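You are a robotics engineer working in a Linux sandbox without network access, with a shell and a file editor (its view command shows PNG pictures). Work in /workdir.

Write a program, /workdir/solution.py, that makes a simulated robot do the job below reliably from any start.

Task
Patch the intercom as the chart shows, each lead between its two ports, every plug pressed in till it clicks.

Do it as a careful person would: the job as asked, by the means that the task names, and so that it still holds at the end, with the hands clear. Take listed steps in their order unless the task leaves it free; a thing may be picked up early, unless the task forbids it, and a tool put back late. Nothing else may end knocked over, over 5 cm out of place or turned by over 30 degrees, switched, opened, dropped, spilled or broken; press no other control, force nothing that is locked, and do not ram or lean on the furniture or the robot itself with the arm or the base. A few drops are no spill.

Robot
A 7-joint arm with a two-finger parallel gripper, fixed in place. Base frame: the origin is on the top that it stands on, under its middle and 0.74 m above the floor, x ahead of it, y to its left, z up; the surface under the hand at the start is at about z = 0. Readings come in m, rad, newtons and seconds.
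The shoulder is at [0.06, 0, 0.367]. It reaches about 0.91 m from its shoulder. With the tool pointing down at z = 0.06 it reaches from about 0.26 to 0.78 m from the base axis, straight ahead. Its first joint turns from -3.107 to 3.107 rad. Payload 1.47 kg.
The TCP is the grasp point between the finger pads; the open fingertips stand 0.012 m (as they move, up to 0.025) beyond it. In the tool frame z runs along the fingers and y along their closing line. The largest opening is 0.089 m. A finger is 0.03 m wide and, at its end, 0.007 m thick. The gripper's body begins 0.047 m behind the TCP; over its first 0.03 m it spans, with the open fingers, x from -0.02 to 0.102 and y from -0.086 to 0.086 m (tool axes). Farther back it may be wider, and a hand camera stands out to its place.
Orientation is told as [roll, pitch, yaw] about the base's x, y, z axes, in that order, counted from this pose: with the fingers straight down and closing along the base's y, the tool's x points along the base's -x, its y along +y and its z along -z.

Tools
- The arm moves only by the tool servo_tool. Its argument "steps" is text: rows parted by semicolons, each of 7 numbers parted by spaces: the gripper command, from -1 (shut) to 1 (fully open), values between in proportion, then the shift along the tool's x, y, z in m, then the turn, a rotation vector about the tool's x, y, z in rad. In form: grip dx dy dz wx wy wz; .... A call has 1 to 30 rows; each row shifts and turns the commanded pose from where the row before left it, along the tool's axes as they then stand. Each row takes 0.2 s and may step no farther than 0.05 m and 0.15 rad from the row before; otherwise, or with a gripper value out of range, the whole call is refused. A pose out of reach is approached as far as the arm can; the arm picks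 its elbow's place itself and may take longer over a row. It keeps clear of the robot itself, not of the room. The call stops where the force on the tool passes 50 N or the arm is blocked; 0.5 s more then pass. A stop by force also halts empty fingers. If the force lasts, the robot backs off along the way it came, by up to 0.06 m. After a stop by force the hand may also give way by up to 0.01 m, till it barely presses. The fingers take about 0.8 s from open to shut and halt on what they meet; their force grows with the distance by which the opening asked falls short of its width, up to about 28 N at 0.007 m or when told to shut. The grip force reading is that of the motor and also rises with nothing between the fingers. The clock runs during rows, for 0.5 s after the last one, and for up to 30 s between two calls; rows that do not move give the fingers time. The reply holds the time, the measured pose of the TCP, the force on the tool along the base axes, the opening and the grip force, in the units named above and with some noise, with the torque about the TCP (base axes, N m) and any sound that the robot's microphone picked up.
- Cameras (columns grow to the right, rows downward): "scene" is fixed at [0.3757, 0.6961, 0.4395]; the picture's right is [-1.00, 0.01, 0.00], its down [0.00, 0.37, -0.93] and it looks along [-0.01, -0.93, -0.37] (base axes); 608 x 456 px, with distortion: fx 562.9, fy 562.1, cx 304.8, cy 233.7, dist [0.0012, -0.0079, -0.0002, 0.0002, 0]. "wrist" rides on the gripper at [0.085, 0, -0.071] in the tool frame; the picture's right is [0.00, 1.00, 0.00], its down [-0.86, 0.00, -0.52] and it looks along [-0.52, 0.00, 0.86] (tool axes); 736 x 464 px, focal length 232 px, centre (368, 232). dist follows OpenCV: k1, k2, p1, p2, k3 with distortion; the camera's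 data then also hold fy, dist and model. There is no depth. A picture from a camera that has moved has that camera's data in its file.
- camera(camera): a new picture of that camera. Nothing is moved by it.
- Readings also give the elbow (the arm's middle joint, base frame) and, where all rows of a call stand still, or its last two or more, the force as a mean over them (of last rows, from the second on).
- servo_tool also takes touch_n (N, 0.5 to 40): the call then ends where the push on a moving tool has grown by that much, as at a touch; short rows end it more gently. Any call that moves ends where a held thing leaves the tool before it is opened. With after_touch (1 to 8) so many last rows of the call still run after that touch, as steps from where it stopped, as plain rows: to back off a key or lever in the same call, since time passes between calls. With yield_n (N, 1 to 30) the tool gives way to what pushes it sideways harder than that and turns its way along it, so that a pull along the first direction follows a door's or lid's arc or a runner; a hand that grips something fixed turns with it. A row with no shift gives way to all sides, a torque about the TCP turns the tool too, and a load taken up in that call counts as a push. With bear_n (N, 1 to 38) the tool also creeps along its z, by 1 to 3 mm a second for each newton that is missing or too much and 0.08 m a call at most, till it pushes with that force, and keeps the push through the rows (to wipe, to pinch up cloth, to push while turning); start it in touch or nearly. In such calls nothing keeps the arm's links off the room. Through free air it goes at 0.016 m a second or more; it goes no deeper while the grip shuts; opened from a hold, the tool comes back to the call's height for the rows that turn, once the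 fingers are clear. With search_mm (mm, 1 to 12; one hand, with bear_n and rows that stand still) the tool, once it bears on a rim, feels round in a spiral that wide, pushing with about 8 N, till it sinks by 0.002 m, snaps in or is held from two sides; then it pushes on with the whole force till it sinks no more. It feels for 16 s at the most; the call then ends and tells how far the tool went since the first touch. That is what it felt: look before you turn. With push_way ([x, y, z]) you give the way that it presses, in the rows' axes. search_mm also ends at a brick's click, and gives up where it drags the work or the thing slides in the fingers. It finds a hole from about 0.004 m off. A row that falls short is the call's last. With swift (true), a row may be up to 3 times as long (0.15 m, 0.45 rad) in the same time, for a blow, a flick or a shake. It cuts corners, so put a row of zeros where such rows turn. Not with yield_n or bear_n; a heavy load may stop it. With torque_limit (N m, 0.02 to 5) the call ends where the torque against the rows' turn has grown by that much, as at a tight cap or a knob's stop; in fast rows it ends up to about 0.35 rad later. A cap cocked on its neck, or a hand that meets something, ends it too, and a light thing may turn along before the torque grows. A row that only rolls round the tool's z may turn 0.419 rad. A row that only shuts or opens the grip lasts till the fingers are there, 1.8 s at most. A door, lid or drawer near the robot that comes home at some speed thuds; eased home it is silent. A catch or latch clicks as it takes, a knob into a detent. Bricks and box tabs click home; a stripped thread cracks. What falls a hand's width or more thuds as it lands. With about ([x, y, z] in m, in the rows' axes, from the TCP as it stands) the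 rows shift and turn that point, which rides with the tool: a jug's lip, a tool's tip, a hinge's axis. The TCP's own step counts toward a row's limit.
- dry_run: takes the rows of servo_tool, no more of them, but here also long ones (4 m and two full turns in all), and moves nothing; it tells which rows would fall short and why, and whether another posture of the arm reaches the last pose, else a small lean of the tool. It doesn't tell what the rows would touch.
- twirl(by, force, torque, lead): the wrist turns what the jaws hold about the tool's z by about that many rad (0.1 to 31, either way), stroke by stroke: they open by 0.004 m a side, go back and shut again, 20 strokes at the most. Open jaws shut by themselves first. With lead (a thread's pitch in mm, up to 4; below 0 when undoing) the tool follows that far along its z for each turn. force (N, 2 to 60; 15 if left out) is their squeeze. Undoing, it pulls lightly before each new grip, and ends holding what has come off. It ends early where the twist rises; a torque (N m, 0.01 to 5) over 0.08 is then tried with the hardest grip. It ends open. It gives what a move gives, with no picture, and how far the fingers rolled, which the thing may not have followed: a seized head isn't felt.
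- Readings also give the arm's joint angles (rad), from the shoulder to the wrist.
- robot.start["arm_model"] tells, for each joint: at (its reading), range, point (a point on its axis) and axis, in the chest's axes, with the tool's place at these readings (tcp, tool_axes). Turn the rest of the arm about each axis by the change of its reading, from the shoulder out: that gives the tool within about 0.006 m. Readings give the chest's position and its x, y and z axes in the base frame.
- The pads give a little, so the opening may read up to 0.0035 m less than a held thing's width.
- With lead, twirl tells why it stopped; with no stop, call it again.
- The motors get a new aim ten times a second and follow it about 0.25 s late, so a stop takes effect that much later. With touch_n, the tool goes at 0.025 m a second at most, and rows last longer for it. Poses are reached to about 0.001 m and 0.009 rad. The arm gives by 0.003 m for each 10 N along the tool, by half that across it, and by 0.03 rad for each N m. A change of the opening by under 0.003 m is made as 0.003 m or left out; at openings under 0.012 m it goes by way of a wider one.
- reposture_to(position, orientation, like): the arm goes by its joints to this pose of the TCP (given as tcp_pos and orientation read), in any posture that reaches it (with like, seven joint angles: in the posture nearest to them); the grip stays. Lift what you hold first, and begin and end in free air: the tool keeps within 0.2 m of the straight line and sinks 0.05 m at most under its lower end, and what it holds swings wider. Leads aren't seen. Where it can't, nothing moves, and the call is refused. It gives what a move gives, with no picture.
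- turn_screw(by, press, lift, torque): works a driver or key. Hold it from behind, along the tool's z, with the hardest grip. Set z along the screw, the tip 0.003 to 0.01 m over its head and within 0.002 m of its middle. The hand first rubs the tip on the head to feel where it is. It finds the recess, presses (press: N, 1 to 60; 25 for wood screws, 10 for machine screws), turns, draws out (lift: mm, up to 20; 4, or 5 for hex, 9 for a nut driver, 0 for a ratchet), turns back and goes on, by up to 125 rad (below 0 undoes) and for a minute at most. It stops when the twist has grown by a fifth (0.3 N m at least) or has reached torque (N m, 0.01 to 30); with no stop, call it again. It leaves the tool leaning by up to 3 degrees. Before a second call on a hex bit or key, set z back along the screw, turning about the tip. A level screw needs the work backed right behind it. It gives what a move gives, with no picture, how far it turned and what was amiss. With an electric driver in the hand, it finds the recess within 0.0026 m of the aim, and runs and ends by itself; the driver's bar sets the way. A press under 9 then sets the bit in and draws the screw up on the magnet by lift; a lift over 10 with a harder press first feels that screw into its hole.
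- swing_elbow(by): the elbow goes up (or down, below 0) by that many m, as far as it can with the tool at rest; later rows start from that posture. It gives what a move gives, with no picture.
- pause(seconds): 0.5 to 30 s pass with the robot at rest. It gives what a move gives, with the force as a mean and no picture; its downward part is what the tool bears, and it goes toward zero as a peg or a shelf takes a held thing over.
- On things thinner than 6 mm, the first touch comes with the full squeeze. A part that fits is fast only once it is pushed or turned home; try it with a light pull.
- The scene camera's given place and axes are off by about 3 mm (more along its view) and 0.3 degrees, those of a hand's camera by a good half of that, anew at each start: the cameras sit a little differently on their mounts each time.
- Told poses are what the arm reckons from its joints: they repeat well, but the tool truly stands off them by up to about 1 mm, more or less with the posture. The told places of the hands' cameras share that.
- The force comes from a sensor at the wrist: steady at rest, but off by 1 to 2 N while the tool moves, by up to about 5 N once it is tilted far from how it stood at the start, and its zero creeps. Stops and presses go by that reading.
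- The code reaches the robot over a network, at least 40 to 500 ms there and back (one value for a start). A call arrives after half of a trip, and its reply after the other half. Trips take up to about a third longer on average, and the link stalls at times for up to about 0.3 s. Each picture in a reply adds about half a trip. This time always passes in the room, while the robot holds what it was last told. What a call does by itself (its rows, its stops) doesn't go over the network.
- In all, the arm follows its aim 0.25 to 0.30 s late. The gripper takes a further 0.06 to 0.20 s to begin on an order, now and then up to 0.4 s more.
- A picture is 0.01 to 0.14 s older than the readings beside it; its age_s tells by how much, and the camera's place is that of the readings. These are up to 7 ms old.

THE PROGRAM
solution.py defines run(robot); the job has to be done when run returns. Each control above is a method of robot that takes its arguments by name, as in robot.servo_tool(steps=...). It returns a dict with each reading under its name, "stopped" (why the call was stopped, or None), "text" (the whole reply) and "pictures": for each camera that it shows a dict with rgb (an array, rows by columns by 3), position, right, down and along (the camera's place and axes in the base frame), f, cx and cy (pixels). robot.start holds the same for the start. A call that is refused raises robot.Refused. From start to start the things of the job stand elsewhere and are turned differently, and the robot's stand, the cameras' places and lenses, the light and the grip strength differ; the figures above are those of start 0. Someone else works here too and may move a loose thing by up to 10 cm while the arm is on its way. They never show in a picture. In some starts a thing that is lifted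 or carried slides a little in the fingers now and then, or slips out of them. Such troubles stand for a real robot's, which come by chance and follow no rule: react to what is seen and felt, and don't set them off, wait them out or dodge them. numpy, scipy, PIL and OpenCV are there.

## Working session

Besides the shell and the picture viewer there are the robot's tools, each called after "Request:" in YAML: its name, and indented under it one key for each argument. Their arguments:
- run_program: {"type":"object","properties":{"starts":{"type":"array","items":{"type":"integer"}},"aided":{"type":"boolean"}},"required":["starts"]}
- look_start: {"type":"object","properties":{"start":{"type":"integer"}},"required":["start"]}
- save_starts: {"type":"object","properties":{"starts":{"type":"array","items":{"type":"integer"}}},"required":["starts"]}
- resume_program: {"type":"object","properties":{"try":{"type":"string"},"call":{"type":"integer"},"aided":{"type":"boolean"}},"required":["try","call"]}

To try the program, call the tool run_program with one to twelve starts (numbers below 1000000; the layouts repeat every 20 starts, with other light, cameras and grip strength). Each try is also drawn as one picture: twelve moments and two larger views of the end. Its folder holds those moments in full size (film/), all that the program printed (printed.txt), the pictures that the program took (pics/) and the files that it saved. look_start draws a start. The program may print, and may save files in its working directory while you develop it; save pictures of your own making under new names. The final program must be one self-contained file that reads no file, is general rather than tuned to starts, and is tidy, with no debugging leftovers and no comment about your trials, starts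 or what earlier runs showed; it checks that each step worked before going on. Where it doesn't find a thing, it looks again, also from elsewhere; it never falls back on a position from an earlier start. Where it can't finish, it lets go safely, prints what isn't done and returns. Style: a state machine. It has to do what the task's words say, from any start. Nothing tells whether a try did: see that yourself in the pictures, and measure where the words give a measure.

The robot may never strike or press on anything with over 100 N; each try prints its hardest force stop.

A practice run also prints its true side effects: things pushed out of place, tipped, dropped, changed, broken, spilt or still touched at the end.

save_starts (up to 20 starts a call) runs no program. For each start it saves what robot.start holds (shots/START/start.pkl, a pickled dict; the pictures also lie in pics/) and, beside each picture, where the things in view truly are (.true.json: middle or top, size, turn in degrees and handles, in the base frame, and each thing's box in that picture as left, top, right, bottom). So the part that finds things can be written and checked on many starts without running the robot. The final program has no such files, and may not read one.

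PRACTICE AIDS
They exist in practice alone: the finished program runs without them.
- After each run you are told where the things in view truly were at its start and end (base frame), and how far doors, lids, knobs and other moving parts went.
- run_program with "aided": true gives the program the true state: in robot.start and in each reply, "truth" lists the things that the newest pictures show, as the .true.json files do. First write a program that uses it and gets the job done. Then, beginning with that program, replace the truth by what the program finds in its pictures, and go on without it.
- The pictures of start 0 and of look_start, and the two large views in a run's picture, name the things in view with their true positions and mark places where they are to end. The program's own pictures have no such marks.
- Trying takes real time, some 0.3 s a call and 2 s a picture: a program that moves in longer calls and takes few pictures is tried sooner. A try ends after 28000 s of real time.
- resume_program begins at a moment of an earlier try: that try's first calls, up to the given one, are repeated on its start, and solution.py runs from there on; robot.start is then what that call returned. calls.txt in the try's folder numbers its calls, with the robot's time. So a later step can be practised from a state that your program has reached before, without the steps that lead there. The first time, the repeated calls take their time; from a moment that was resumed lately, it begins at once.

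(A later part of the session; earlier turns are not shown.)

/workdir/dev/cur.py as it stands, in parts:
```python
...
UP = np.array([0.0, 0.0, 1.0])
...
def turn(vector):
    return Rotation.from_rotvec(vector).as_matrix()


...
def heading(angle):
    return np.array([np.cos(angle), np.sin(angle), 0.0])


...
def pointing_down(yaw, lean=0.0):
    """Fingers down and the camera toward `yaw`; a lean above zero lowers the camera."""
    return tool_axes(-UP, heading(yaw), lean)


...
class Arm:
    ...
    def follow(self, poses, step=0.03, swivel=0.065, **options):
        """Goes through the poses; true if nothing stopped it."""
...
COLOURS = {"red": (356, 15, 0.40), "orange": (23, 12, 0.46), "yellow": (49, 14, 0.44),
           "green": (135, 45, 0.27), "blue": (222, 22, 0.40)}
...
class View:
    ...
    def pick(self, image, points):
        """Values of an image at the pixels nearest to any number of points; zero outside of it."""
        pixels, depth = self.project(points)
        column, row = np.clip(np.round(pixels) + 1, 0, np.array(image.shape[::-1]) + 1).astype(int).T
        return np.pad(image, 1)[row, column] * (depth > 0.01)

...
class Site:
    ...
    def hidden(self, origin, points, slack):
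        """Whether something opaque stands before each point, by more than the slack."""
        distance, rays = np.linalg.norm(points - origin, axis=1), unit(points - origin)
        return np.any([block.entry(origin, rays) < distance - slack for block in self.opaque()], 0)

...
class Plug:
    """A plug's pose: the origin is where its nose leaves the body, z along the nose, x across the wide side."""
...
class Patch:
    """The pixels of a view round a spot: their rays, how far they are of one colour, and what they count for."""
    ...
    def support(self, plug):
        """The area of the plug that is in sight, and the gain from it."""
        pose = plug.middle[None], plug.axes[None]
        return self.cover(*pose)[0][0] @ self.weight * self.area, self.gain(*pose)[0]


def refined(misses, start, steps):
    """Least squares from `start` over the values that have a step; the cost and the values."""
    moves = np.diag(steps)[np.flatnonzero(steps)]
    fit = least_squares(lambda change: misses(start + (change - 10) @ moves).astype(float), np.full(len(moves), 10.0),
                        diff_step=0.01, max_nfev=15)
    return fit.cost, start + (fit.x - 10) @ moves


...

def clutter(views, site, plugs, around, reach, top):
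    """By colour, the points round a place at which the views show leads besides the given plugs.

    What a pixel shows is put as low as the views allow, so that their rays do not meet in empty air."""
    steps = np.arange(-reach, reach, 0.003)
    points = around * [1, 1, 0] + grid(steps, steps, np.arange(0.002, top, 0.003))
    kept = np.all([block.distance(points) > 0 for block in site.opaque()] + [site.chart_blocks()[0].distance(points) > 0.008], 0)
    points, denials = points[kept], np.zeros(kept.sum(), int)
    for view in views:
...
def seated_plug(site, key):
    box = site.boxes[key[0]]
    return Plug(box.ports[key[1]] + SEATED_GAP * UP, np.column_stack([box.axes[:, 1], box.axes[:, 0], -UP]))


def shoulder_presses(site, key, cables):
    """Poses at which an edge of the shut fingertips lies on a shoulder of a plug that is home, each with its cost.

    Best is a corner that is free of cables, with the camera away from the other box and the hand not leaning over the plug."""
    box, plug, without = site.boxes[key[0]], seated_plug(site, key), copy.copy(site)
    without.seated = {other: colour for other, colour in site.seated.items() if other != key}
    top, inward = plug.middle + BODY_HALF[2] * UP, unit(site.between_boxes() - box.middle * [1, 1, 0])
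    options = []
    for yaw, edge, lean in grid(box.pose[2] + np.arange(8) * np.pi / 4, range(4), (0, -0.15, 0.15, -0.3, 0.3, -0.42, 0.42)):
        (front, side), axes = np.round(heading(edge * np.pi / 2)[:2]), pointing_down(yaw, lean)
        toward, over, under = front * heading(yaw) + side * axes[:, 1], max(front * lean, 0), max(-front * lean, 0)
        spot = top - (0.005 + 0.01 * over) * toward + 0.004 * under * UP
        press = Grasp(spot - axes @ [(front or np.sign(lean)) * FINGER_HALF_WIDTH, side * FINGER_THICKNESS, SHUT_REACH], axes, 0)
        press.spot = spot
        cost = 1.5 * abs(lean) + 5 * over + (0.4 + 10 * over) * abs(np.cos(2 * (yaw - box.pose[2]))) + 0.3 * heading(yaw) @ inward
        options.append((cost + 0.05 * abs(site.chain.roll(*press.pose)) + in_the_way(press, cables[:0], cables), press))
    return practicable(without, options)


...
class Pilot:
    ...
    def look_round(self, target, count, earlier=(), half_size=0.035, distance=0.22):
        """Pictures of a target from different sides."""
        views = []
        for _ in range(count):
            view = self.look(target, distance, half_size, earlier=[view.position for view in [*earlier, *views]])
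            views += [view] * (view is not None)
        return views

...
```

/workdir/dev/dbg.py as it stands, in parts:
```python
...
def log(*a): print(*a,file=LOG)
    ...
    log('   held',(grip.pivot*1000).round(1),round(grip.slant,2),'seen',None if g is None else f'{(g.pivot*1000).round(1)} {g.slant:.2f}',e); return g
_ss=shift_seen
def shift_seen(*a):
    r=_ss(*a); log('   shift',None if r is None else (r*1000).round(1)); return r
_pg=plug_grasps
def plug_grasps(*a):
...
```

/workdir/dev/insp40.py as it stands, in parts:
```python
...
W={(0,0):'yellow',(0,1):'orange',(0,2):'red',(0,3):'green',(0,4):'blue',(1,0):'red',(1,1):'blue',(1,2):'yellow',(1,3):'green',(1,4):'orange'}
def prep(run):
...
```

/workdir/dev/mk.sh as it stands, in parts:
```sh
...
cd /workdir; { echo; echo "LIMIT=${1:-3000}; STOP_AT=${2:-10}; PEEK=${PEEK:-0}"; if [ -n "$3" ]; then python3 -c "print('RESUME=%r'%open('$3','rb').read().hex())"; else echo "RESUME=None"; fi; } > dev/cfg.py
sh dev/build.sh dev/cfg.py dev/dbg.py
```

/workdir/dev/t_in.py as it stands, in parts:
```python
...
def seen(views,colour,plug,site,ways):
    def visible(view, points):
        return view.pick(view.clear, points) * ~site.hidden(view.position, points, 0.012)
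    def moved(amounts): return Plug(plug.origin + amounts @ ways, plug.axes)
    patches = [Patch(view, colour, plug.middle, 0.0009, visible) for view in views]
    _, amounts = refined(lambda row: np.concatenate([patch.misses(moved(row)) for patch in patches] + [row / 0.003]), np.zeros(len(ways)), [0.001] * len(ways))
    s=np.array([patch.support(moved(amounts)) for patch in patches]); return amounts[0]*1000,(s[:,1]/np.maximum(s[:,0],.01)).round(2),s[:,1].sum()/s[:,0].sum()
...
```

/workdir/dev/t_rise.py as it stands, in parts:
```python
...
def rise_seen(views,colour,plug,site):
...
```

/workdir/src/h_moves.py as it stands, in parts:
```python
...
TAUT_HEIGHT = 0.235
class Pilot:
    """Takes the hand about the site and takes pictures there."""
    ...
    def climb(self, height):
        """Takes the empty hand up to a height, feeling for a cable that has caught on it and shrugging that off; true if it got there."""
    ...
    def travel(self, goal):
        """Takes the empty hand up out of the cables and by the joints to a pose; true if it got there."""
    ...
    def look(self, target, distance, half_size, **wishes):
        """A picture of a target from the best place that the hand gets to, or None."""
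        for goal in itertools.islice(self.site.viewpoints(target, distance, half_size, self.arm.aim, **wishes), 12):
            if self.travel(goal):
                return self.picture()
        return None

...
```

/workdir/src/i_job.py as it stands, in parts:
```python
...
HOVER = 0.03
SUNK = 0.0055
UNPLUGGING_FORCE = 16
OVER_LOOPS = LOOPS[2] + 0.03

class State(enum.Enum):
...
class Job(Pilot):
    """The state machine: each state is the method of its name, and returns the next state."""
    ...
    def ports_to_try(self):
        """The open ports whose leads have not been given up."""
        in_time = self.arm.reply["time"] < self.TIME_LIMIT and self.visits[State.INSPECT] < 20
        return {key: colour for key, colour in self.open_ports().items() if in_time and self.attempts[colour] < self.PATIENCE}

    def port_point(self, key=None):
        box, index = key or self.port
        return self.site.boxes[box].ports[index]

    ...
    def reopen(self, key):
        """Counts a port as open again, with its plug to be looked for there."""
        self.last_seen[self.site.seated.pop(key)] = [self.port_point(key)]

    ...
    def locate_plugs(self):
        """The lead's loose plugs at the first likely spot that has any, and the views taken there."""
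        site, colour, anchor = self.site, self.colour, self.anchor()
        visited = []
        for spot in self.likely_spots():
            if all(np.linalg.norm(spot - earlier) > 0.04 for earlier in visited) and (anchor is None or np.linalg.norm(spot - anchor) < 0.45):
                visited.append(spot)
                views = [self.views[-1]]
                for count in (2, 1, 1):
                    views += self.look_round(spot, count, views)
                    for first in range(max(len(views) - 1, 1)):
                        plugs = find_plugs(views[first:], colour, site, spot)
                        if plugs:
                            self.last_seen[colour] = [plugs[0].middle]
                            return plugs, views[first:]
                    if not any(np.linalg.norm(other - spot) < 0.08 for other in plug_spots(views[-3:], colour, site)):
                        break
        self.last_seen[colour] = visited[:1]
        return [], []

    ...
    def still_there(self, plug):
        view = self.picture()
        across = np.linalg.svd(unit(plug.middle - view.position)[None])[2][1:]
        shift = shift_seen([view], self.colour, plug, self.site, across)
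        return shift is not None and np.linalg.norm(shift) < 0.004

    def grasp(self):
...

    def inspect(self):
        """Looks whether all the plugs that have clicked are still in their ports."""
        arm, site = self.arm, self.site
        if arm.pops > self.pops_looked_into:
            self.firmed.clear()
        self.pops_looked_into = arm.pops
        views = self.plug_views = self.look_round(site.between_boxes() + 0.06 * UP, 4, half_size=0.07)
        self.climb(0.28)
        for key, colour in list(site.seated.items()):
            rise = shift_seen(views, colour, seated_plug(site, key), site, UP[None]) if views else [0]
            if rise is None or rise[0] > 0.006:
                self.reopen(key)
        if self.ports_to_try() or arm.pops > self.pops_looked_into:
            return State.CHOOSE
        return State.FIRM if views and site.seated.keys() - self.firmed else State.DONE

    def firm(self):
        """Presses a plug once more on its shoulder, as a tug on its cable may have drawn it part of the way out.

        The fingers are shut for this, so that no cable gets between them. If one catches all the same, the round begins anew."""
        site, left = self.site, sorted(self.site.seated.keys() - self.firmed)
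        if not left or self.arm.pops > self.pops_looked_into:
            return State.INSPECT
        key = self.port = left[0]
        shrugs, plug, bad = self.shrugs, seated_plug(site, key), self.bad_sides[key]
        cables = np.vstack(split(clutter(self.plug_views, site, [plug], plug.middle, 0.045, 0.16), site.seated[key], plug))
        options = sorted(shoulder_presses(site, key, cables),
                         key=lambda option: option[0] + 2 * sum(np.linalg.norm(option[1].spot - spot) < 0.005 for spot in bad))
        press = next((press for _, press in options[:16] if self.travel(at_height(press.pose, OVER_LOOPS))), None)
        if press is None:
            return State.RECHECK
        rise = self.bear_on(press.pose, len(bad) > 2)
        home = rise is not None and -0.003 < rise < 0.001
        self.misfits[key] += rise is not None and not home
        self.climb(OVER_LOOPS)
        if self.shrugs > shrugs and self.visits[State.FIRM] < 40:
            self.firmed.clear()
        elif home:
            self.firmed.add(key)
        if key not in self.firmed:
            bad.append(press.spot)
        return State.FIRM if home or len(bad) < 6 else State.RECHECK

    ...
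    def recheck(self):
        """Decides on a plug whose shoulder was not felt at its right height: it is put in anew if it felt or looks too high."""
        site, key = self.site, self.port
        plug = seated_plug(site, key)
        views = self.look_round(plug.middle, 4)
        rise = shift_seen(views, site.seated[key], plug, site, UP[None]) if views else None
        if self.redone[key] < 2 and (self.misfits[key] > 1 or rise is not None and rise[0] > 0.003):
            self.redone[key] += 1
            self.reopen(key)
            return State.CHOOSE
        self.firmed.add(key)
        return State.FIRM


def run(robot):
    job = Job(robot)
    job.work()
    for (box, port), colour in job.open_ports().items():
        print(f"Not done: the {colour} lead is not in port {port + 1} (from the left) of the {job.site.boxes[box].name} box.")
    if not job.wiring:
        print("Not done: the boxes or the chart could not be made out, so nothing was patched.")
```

```bash
cd /workdir && python - <<'E'
def sub(f,a,b):
    s=open(f).read(); assert s.count(a)==1,(a,s.count(a)); open(f,'w').write(s.replace(a,b))
def between(f,a,b,new):
    s=open(f).read(); i=s.index(a); j=s.index(b,i); open(f,'w').write(s[:i]+new+s[j:])
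F='src/f_plugs.py'; J='src/i_job.py'; G='src/g_plans.py'
between(F,'def shift_seen(','def clutter(','''def plug_seen(views, colour, site, moved, starts, share=0.05):
    """Of the plugs moved(small lengths), the one that suits the views best; None unless it explains a share of its area."""
    def visible(view, points):
        return view.pick(view.clear, points) * ~site.hidden(view.position, points, 0.012)

    def misses(lengths):
        return np.concatenate([patch.misses(moved(lengths)) for patch in patches] + [lengths / 0.003])

    patches = [Patch(view, colour, moved(starts[0]).middle, 0.0009, visible) for view in views]
    plug = moved(min((refined(misses, start, [0.001] * len(start)) for start in starts), key=lambda fit: fit[0])[1])
    area, gain = np.sum([patch.support(plug) for patch in patches], 0)
    return plug if gain >= share * area else None


''')
sub(G,'''def shoulder_presses(''','''def standing_plug(views, colour, site, key, share=0.05):
    """The plug that the views show standing in a port, however high and tilted; None if they show none."""
    home = seated_plug(site, key)
    throat = home.origin + 0.005 * home.nose

    def moved(lengths):
        tilt = turn(np.cross(UP, lengths) / 0.02)
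        return Plug(throat + tilt @ (home.origin - throat + lengths[2] * UP), tilt @ home.axes)

    return plug_seen(views, colour, site, moved, np.outer((0, 0.005), UP), share) if views else None


def shoulder_presses(''')
sub(J,'''        shift = shift_seen([view], self.colour, plug, self.site, across)
        return shift is not None and np.linalg.norm(shift) < 0.004
''','''        seen = plug_seen([view], self.colour, self.site, lambda shift: Plug(plug.origin + shift @ across, plug.axes), np.zeros((1, 2)))
        return seen is not None and np.linalg.norm(seen.origin - plug.origin) < 0.004
''')
sub(J,'''        """The lead's loose plugs at the first likely spot that has any, and the views taken there."""
        site, colour, anchor = self.site, self.colour, self.anchor()
''','''        """The lead's loose plugs at the first likely spot that has any, and the views taken there.

        One that was last seen at its port is first looked for standing in it."""
        site, colour, anchor, port = self.site, self.colour, self.anchor(), self.port_point()
        if self.attempts[colour] % 2 and any(np.linalg.norm((spot - port)[:2]) < 0.012 for spot in self.last_seen[colour]):
            views = self.look_round(port + 0.015 * UP, 4)
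            plug = standing_plug(views, colour, site, self.port, 0.5)
            if plug is not None:
                return [plug], views
''')
between(J,'''        for key, colour in list(site.seated.items()):
''','''        if self.ports_to_try() or''','''        for key in list(site.seated) if views else ():
            rise = self.rise_seen(views, key)
            if rise is None or rise > 0.006:
                self.reopen(key)
            elif rise > RAISED and self.misfits[key] < 2:
                self.misfits[key] += 1
                self.firmed.discard(key)
''')
sub(J,'''    def inspect(self):
''','''    def rise_seen(self, views, key):
        """How far the views show a plug that has clicked to stand out of its port; None if it is not there."""
        plug = standing_plug(views, self.site.seated[key], self.site, key)
        return None if plug is None else (plug.tip - seated_plug(self.site, key).tip)[2]

    def inspect(self):
''')
between(J,'''        site, key = self.site, self.port
        plug = seated_plug(site, key)
''','''            self.redone[key] += 1''','''        key = self.port
        rise = self.rise_seen(self.look_round(self.port_point() + 0.015 * UP, 4), key)
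        if self.redone[key] < 2 and (self.misfits[key] > 1 or rise is not None and rise > RAISED):
''')
sub(J,'''SUNK = 0.0055
''','''SUNK = 0.0055
RAISED = 0.003
''')
between('dev/dbg.py','_ss=shift_seen','_pg=plug_grasps','''_ss=standing_plug
def standing_plug(views,colour,site,key,share=.05):
    r=_ss(views,colour,site,key,share); log('   standing',key,share,None if r is None else f'{(r.tip-seated_plug(site,key).tip)[2]*1000:.1f} tilt {np.degrees(np.arccos(-r.nose[2])):.0f}'); return r
_st=Job.still_there
def st(self,plug):
    r=_st(self,plug); log('   still',r); return r
Job.still_there=st
''')
E
grep -n shift_seen src/*; sh dev/build.sh && cp solution.py dev/cur.py && cat > dev/insp40d.py <<'E'
from insp40 import *
def one(run):
    try: site,fs,views=prep(run)
    except Exception as e: return f'{run} {e}'
    out=run[-12:]; vs=views(fs[-4:]); out+=' full'
    for k,c in W.items():
        p=standing_plug(vs,c,site,k,.5); out+='    - ' if p is None else f' {(p.tip-seated_plug(site,k).tip)[2]*1e3:5.1f}'
    out+='  wrong colour found:'+str([k for k,c in W.items() for o in COLOURS if o!=c and k[1] in(1,3) and standing_plug(vs,o,site,k,.05) is not None])
    return out
if __name__=='__main__':
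    with Pool(4) as p:
        for o in p.map(one,[r for r in sorted(glob.glob('/workdir/runs/040_*')) if '302' not in r and '309' not in r]): print(o)
E
cd dev; time OMP_NUM_THREADS=1 timeout 550 python insp40d.py
```

```text
040_start300 full  -1.5  -0.9  -0.6    -    5.0  -3.6    -   -0.1   0.0  -1.7  wrong colour found:[(1, 3), (1, 3)]
040_start304 full    -   -2.7    -     -   -0.4  -1.6   0.7   0.1   0.9  -2.4  wrong colour found:[(1, 3)]
040_start305 full  -1.8  -0.1  -2.8    -   -0.4  -4.1  -0.7  -0.7  -1.6  -5.2  wrong colour found:[(0, 1), (1, 3)]
040_start307 full  -1.2  -1.7  -1.3  -1.0  -0.8  -0.7   0.3  -0.5   0.6  -1.4  wrong colour found:[(1, 1), (1, 3), (1, 3)]
040_start308 full  -0.1  -0.5  -1.0    -   -0.3  -1.7   0.9  -0.4   0.2   1.0  wrong colour found:[(1, 1)]
040_start310 full  -1.4  -2.0  -1.2    -   -1.3  -4.8   0.2  -0.8  -0.1  -0.2  wrong colour found:[]
040_start311 full  -1.0  -1.7  -0.2    -   -0.2  -2.2  -1.0  -0.5  -1.0  -1.8  wrong colour found:[(1, 1)]
040_start312 full  -1.0  -1.3  -0.8    -   -2.6  -1.7  -0.1   0.5  -2.1  -2.2  wrong colour found:[]
040_start315 full  -1.2  -0.9  -0.4    -     -   -0.9  -1.7  -2.1  -1.6  -0.4  wrong colour found:[(1, 1), (1, 3)]
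040_start317 full  -1.2   1.3  -0.1    -   -0.8  -1.2  -1.0  -1.1  -0.6    -   wrong colour found:[(1, 1), (1, 3)]
real	1m2.907s
user	2m0.533s
sys	0m2.561s
```

```bash
cd /workdir && sed -i 's/standing_plug(views, colour, site, self.port, 0.5)/standing_plug(views, colour, site, self.port, 0.3)/' src/i_job.py && cat > dev/exp_block.py <<'E'


np.set_printoptions(precision=2,suppress=True,linewidth=200)
def run(robot):
    job=Job(robot); state=State.FIND_BOXES
    while state is not State.CHOOSE:
        job.visits[state]+=1; state=getattr(job,state.name.lower())()
    job.site.seated[(1,0)]='red'
    arm=job.arm; ch=arm.chain
    R0=pointing_down(np.pi/4,0.15); p0=np.array([0.282,-0.071,0.075])
    mr=Pilot.make_room
    def f(self): r=mr(self); print('   room',r,arm.position.round(3).tolist()); return r
    Pilot.make_room=f
    for name,seq in (('h',[(2.0,.6),(-2.36,.6)]),('j',[(2.0,1),(-2.36,.6)]),('k',[(2.0,.6),(-2.36,1)]),('f',[(2.8,1),(-2.36,.6)])):
        ok=job.travel((p0+0.13*UP,R0)); arm.follow([(p0,R0)])
        for ang,scale in seq:
            side=heading(ang); pose=p0+0.008*UP-0.06*scale*side, turn(0.45*scale*np.cross(UP,side))@R0
            r=arm.follow([pose],step=0.005,touch_n=3)
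        print(name,ok,r,'climb',job.climb(TAUT_HEIGHT),arm.position.round(3).tolist(),arm.angles)
        t=arm.reply['time']; print('   look',job.look(job.last_seen['orange' if name in 'hk' else 'green'][0],0.3,0.08) is not None,arm.angles,round(arm.reply['time']-t))
E
sh dev/build.sh dev/exp_block.py
```

```text
(no output)
```

Request:
run_program:
  starts: [305]
  aided: true

```text
start 305: the program ran to its end; ended at 165 s after 71 calls; force stops 0; side effects: none; picture: runs/052_start305/film.png
truly, at the start (base frame, m): red patch lead middle [0.284, 0.393, 0.003]; red plug middle [0.209, 0.482, 0.007], turned -130.0 degrees; red plug middle [0.183, 0.45, 0.007], turned -130.0 degrees; blue patch lead middle [0.399, -0.081, 0.003]; blue plug middle [0.289, -0.042, 0.007], turned -99.0 degrees; blue plug middle [0.282, -0.083, 0.007], turned -99.0 degrees; yellow patch lead middle [0.275, 0.31, 0.005]; yellow plug middle [0.177, 0.348, 0.007], turned -122.0 degrees; yellow plug middle [0.155, 0.312, 0.007], turned -122.0 degrees; green patch lead middle [0.455, -0.162, 0.003]; green plug middle [0.341, -0.127, 0.007], turned -88.0 degrees; green plug middle [0.342, -0.169, 0.007], turned -88.0 degrees; orange patch lead middle [0.247, 0.579, 0.003]; orange plug middle [0.13, 0.577, 0.007], turned -79.0 degrees; orange plug middle [0.138, 0.536, 0.007], turned -79.0 degrees
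truly, at the end (base frame, m): red patch lead middle [0.284, 0.393, 0.003]; red plug middle [0.209, 0.482, 0.007], turned -130.0 degrees; red plug middle [0.183, 0.45, 0.007], turned -130.0 degrees; blue patch lead middle [0.399, -0.081, 0.003]; blue plug middle [0.289, -0.042, 0.007], turned -99.0 degrees; blue plug middle [0.282, -0.083, 0.007], turned -99.0 degrees; yellow patch lead middle [0.275, 0.31, 0.005]; yellow plug middle [0.177, 0.348, 0.007], turned -122.0 degrees; yellow plug middle [0.155, 0.312, 0.007], turned -122.0 degrees; green patch lead middle [0.455, -0.162, 0.003]; green plug middle [0.341, -0.127, 0.007], turned -88.0 degrees; green plug middle [0.342, -0.169, 0.007], turned -88.0 degrees; orange patch lead middle [0.247, 0.579, 0.003]; orange plug middle [0.138, 0.536, 0.007], turned -79.0 degrees; patch chart middle [0.6, 0.06, 0.133], turned -92.0 degrees
   room True [0.337, -0.051, 0.116]
h True True climb True [0.337, -0.051, 0.235] [-2.25  1.27  2.03  2.78 -1.01  1.32 -0.23]
   look True [ 1.16  0.07  0.07  2.46 -0.05  0.56  0.47] 11
j True True climb True [0.308, -0.046, 0.235] [-2.23  1.55  2.05  2.85 -1.09  1.56 -0.14]
   look True [ 0.01 -0.4   0.    2.8  -0.21  0.92 -0.63] 8
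   room True [0.355, -0.032, 0.096]
k True True climb True [0.354, -0.031, 0.237] [-2.47  1.04  2.09  2.87 -0.81  0.91 -0.44]
   look True [ 1.16  0.07  0.07  2.46 -0.06  0.56  0.48] 12
f True True climb True [0.308, -0.046, 0.235] [ 0.12 -0.15 -0.39  2.48 -3.08 -0.75  2.04]
   look True [ 0.02 -0.4  -0.01  2.81 -0.21  0.92 -0.63] 5
```

```bash
cd /workdir && ls && ls src dev && cp -r src src_v9 && cat dev/mk.sh dev/build.sh && wc -l src/*
```

```text
dev
pics
runs
shots
solution.py
solution_v8_clean.py
src
src_v1
src_v2
src_v3
src_v4
src_v5
src_v6
src_v7
src_v8
start0
dev:
boxes.pkl
build.sh
cfg.py
col.py
common.py
crop300.py
cur.py
dbg.py
e1.py
e2.py
e3.py
e4.py
ed.py
exp10.py
exp11.py
exp12.py
exp20.py
exp3.py
exp4.py
exp5.py
exp6.py
exp7.py
exp8.py
exp9.py
exp_block.py
geo.py
handov.py
insp40.py
insp40b.py
insp40c.py
insp40d.py
kin0.py
layouts.pkl
lg.py
lib0.py
m1.py
m2.py
m3.py
mk.sh
mont.py
mosaic.py
o0.txt
o1.txt
pnp302.py
restate.py
s300.st
s300a.st
s302.st
s302c.st
s_h.py
s_hi.py
s_j.py
s_l.py
s_t.py
s_z.py
scene_0.png
scene_12.png
scene_18.png
scene_6.png
seg.py
sheet.py
sites.pkl
solution_dbg_018.py
t_box.py
t_box2.py
t_c.py
t_cal.py
t_cb.py
t_ch.py
t_ch2.py
t_chart.py
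t_chart0.py
t_cl.py
t_col.py
t_f.py
t_fit.py
t_fm.py
t_fm2.py
t_g.py
t_h.py
t_held.py
t_hr.py
t_i.py
t_ih.py
t_ih2.py
t_ik.py
t_in.py
t_iv.py
t_land.py
t_lay.py
t_look.py
t_map.py
t_mv.py
t_ov.py
t_pl.py
t_plan.py
t_plate.py
t_pm.py
t_pv.py
t_r.py
t_rise.py
t_route.py
t_rt.py
t_se.py
t_se2.py
t_se3.py
t_se4.py
t_sp.py
t_st.py
t_st2.py
t_sw.py
t_v.py
t_v4.py
t_x.py
tr.py
v.png
v2.png
w.png
why.py
wrist_0.png
wrist_12.png
wrist_18.png
wrist_6.png
x1.py
x2.py
x_latch.py
x_survey.py
xlib.py

src:
a_geometry.py
b_hand.py
c_view.py
d_site.py
e_room.py
f_plugs.py
g_plans.py
h_moves.py
i_job.py
#!/bin/sh
# mk.sh LIMIT STOP_AT [state file]
cd /workdir; { echo; echo "LIMIT=${1:-3000}; STOP_AT=${2:-10}; PEEK=${PEEK:-0}"; if [ -n "$3" ]; then python3 -c "print('RESUME=%r'%open('$3','rb').read().hex())"; else echo "RESUME=None"; fi; } > dev/cfg.py
sh dev/build.sh dev/cfg.py dev/dbg.py
#!/bin/sh
cat /workdir/src/[a-y]_*.py "$@" > /workdir/solution.py && python3 -c "import ast;ast.parse(open('/workdir/solution.py').read())"
   124 src/a_geometry.py
   188 src/b_hand.py
    79 src/c_view.py
   214 src/d_site.py
   190 src/e_room.py
   292 src/f_plugs.py
   276 src/g_plans.py
   144 src/h_moves.py
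   648 src/i_job.py
  2155 total
```

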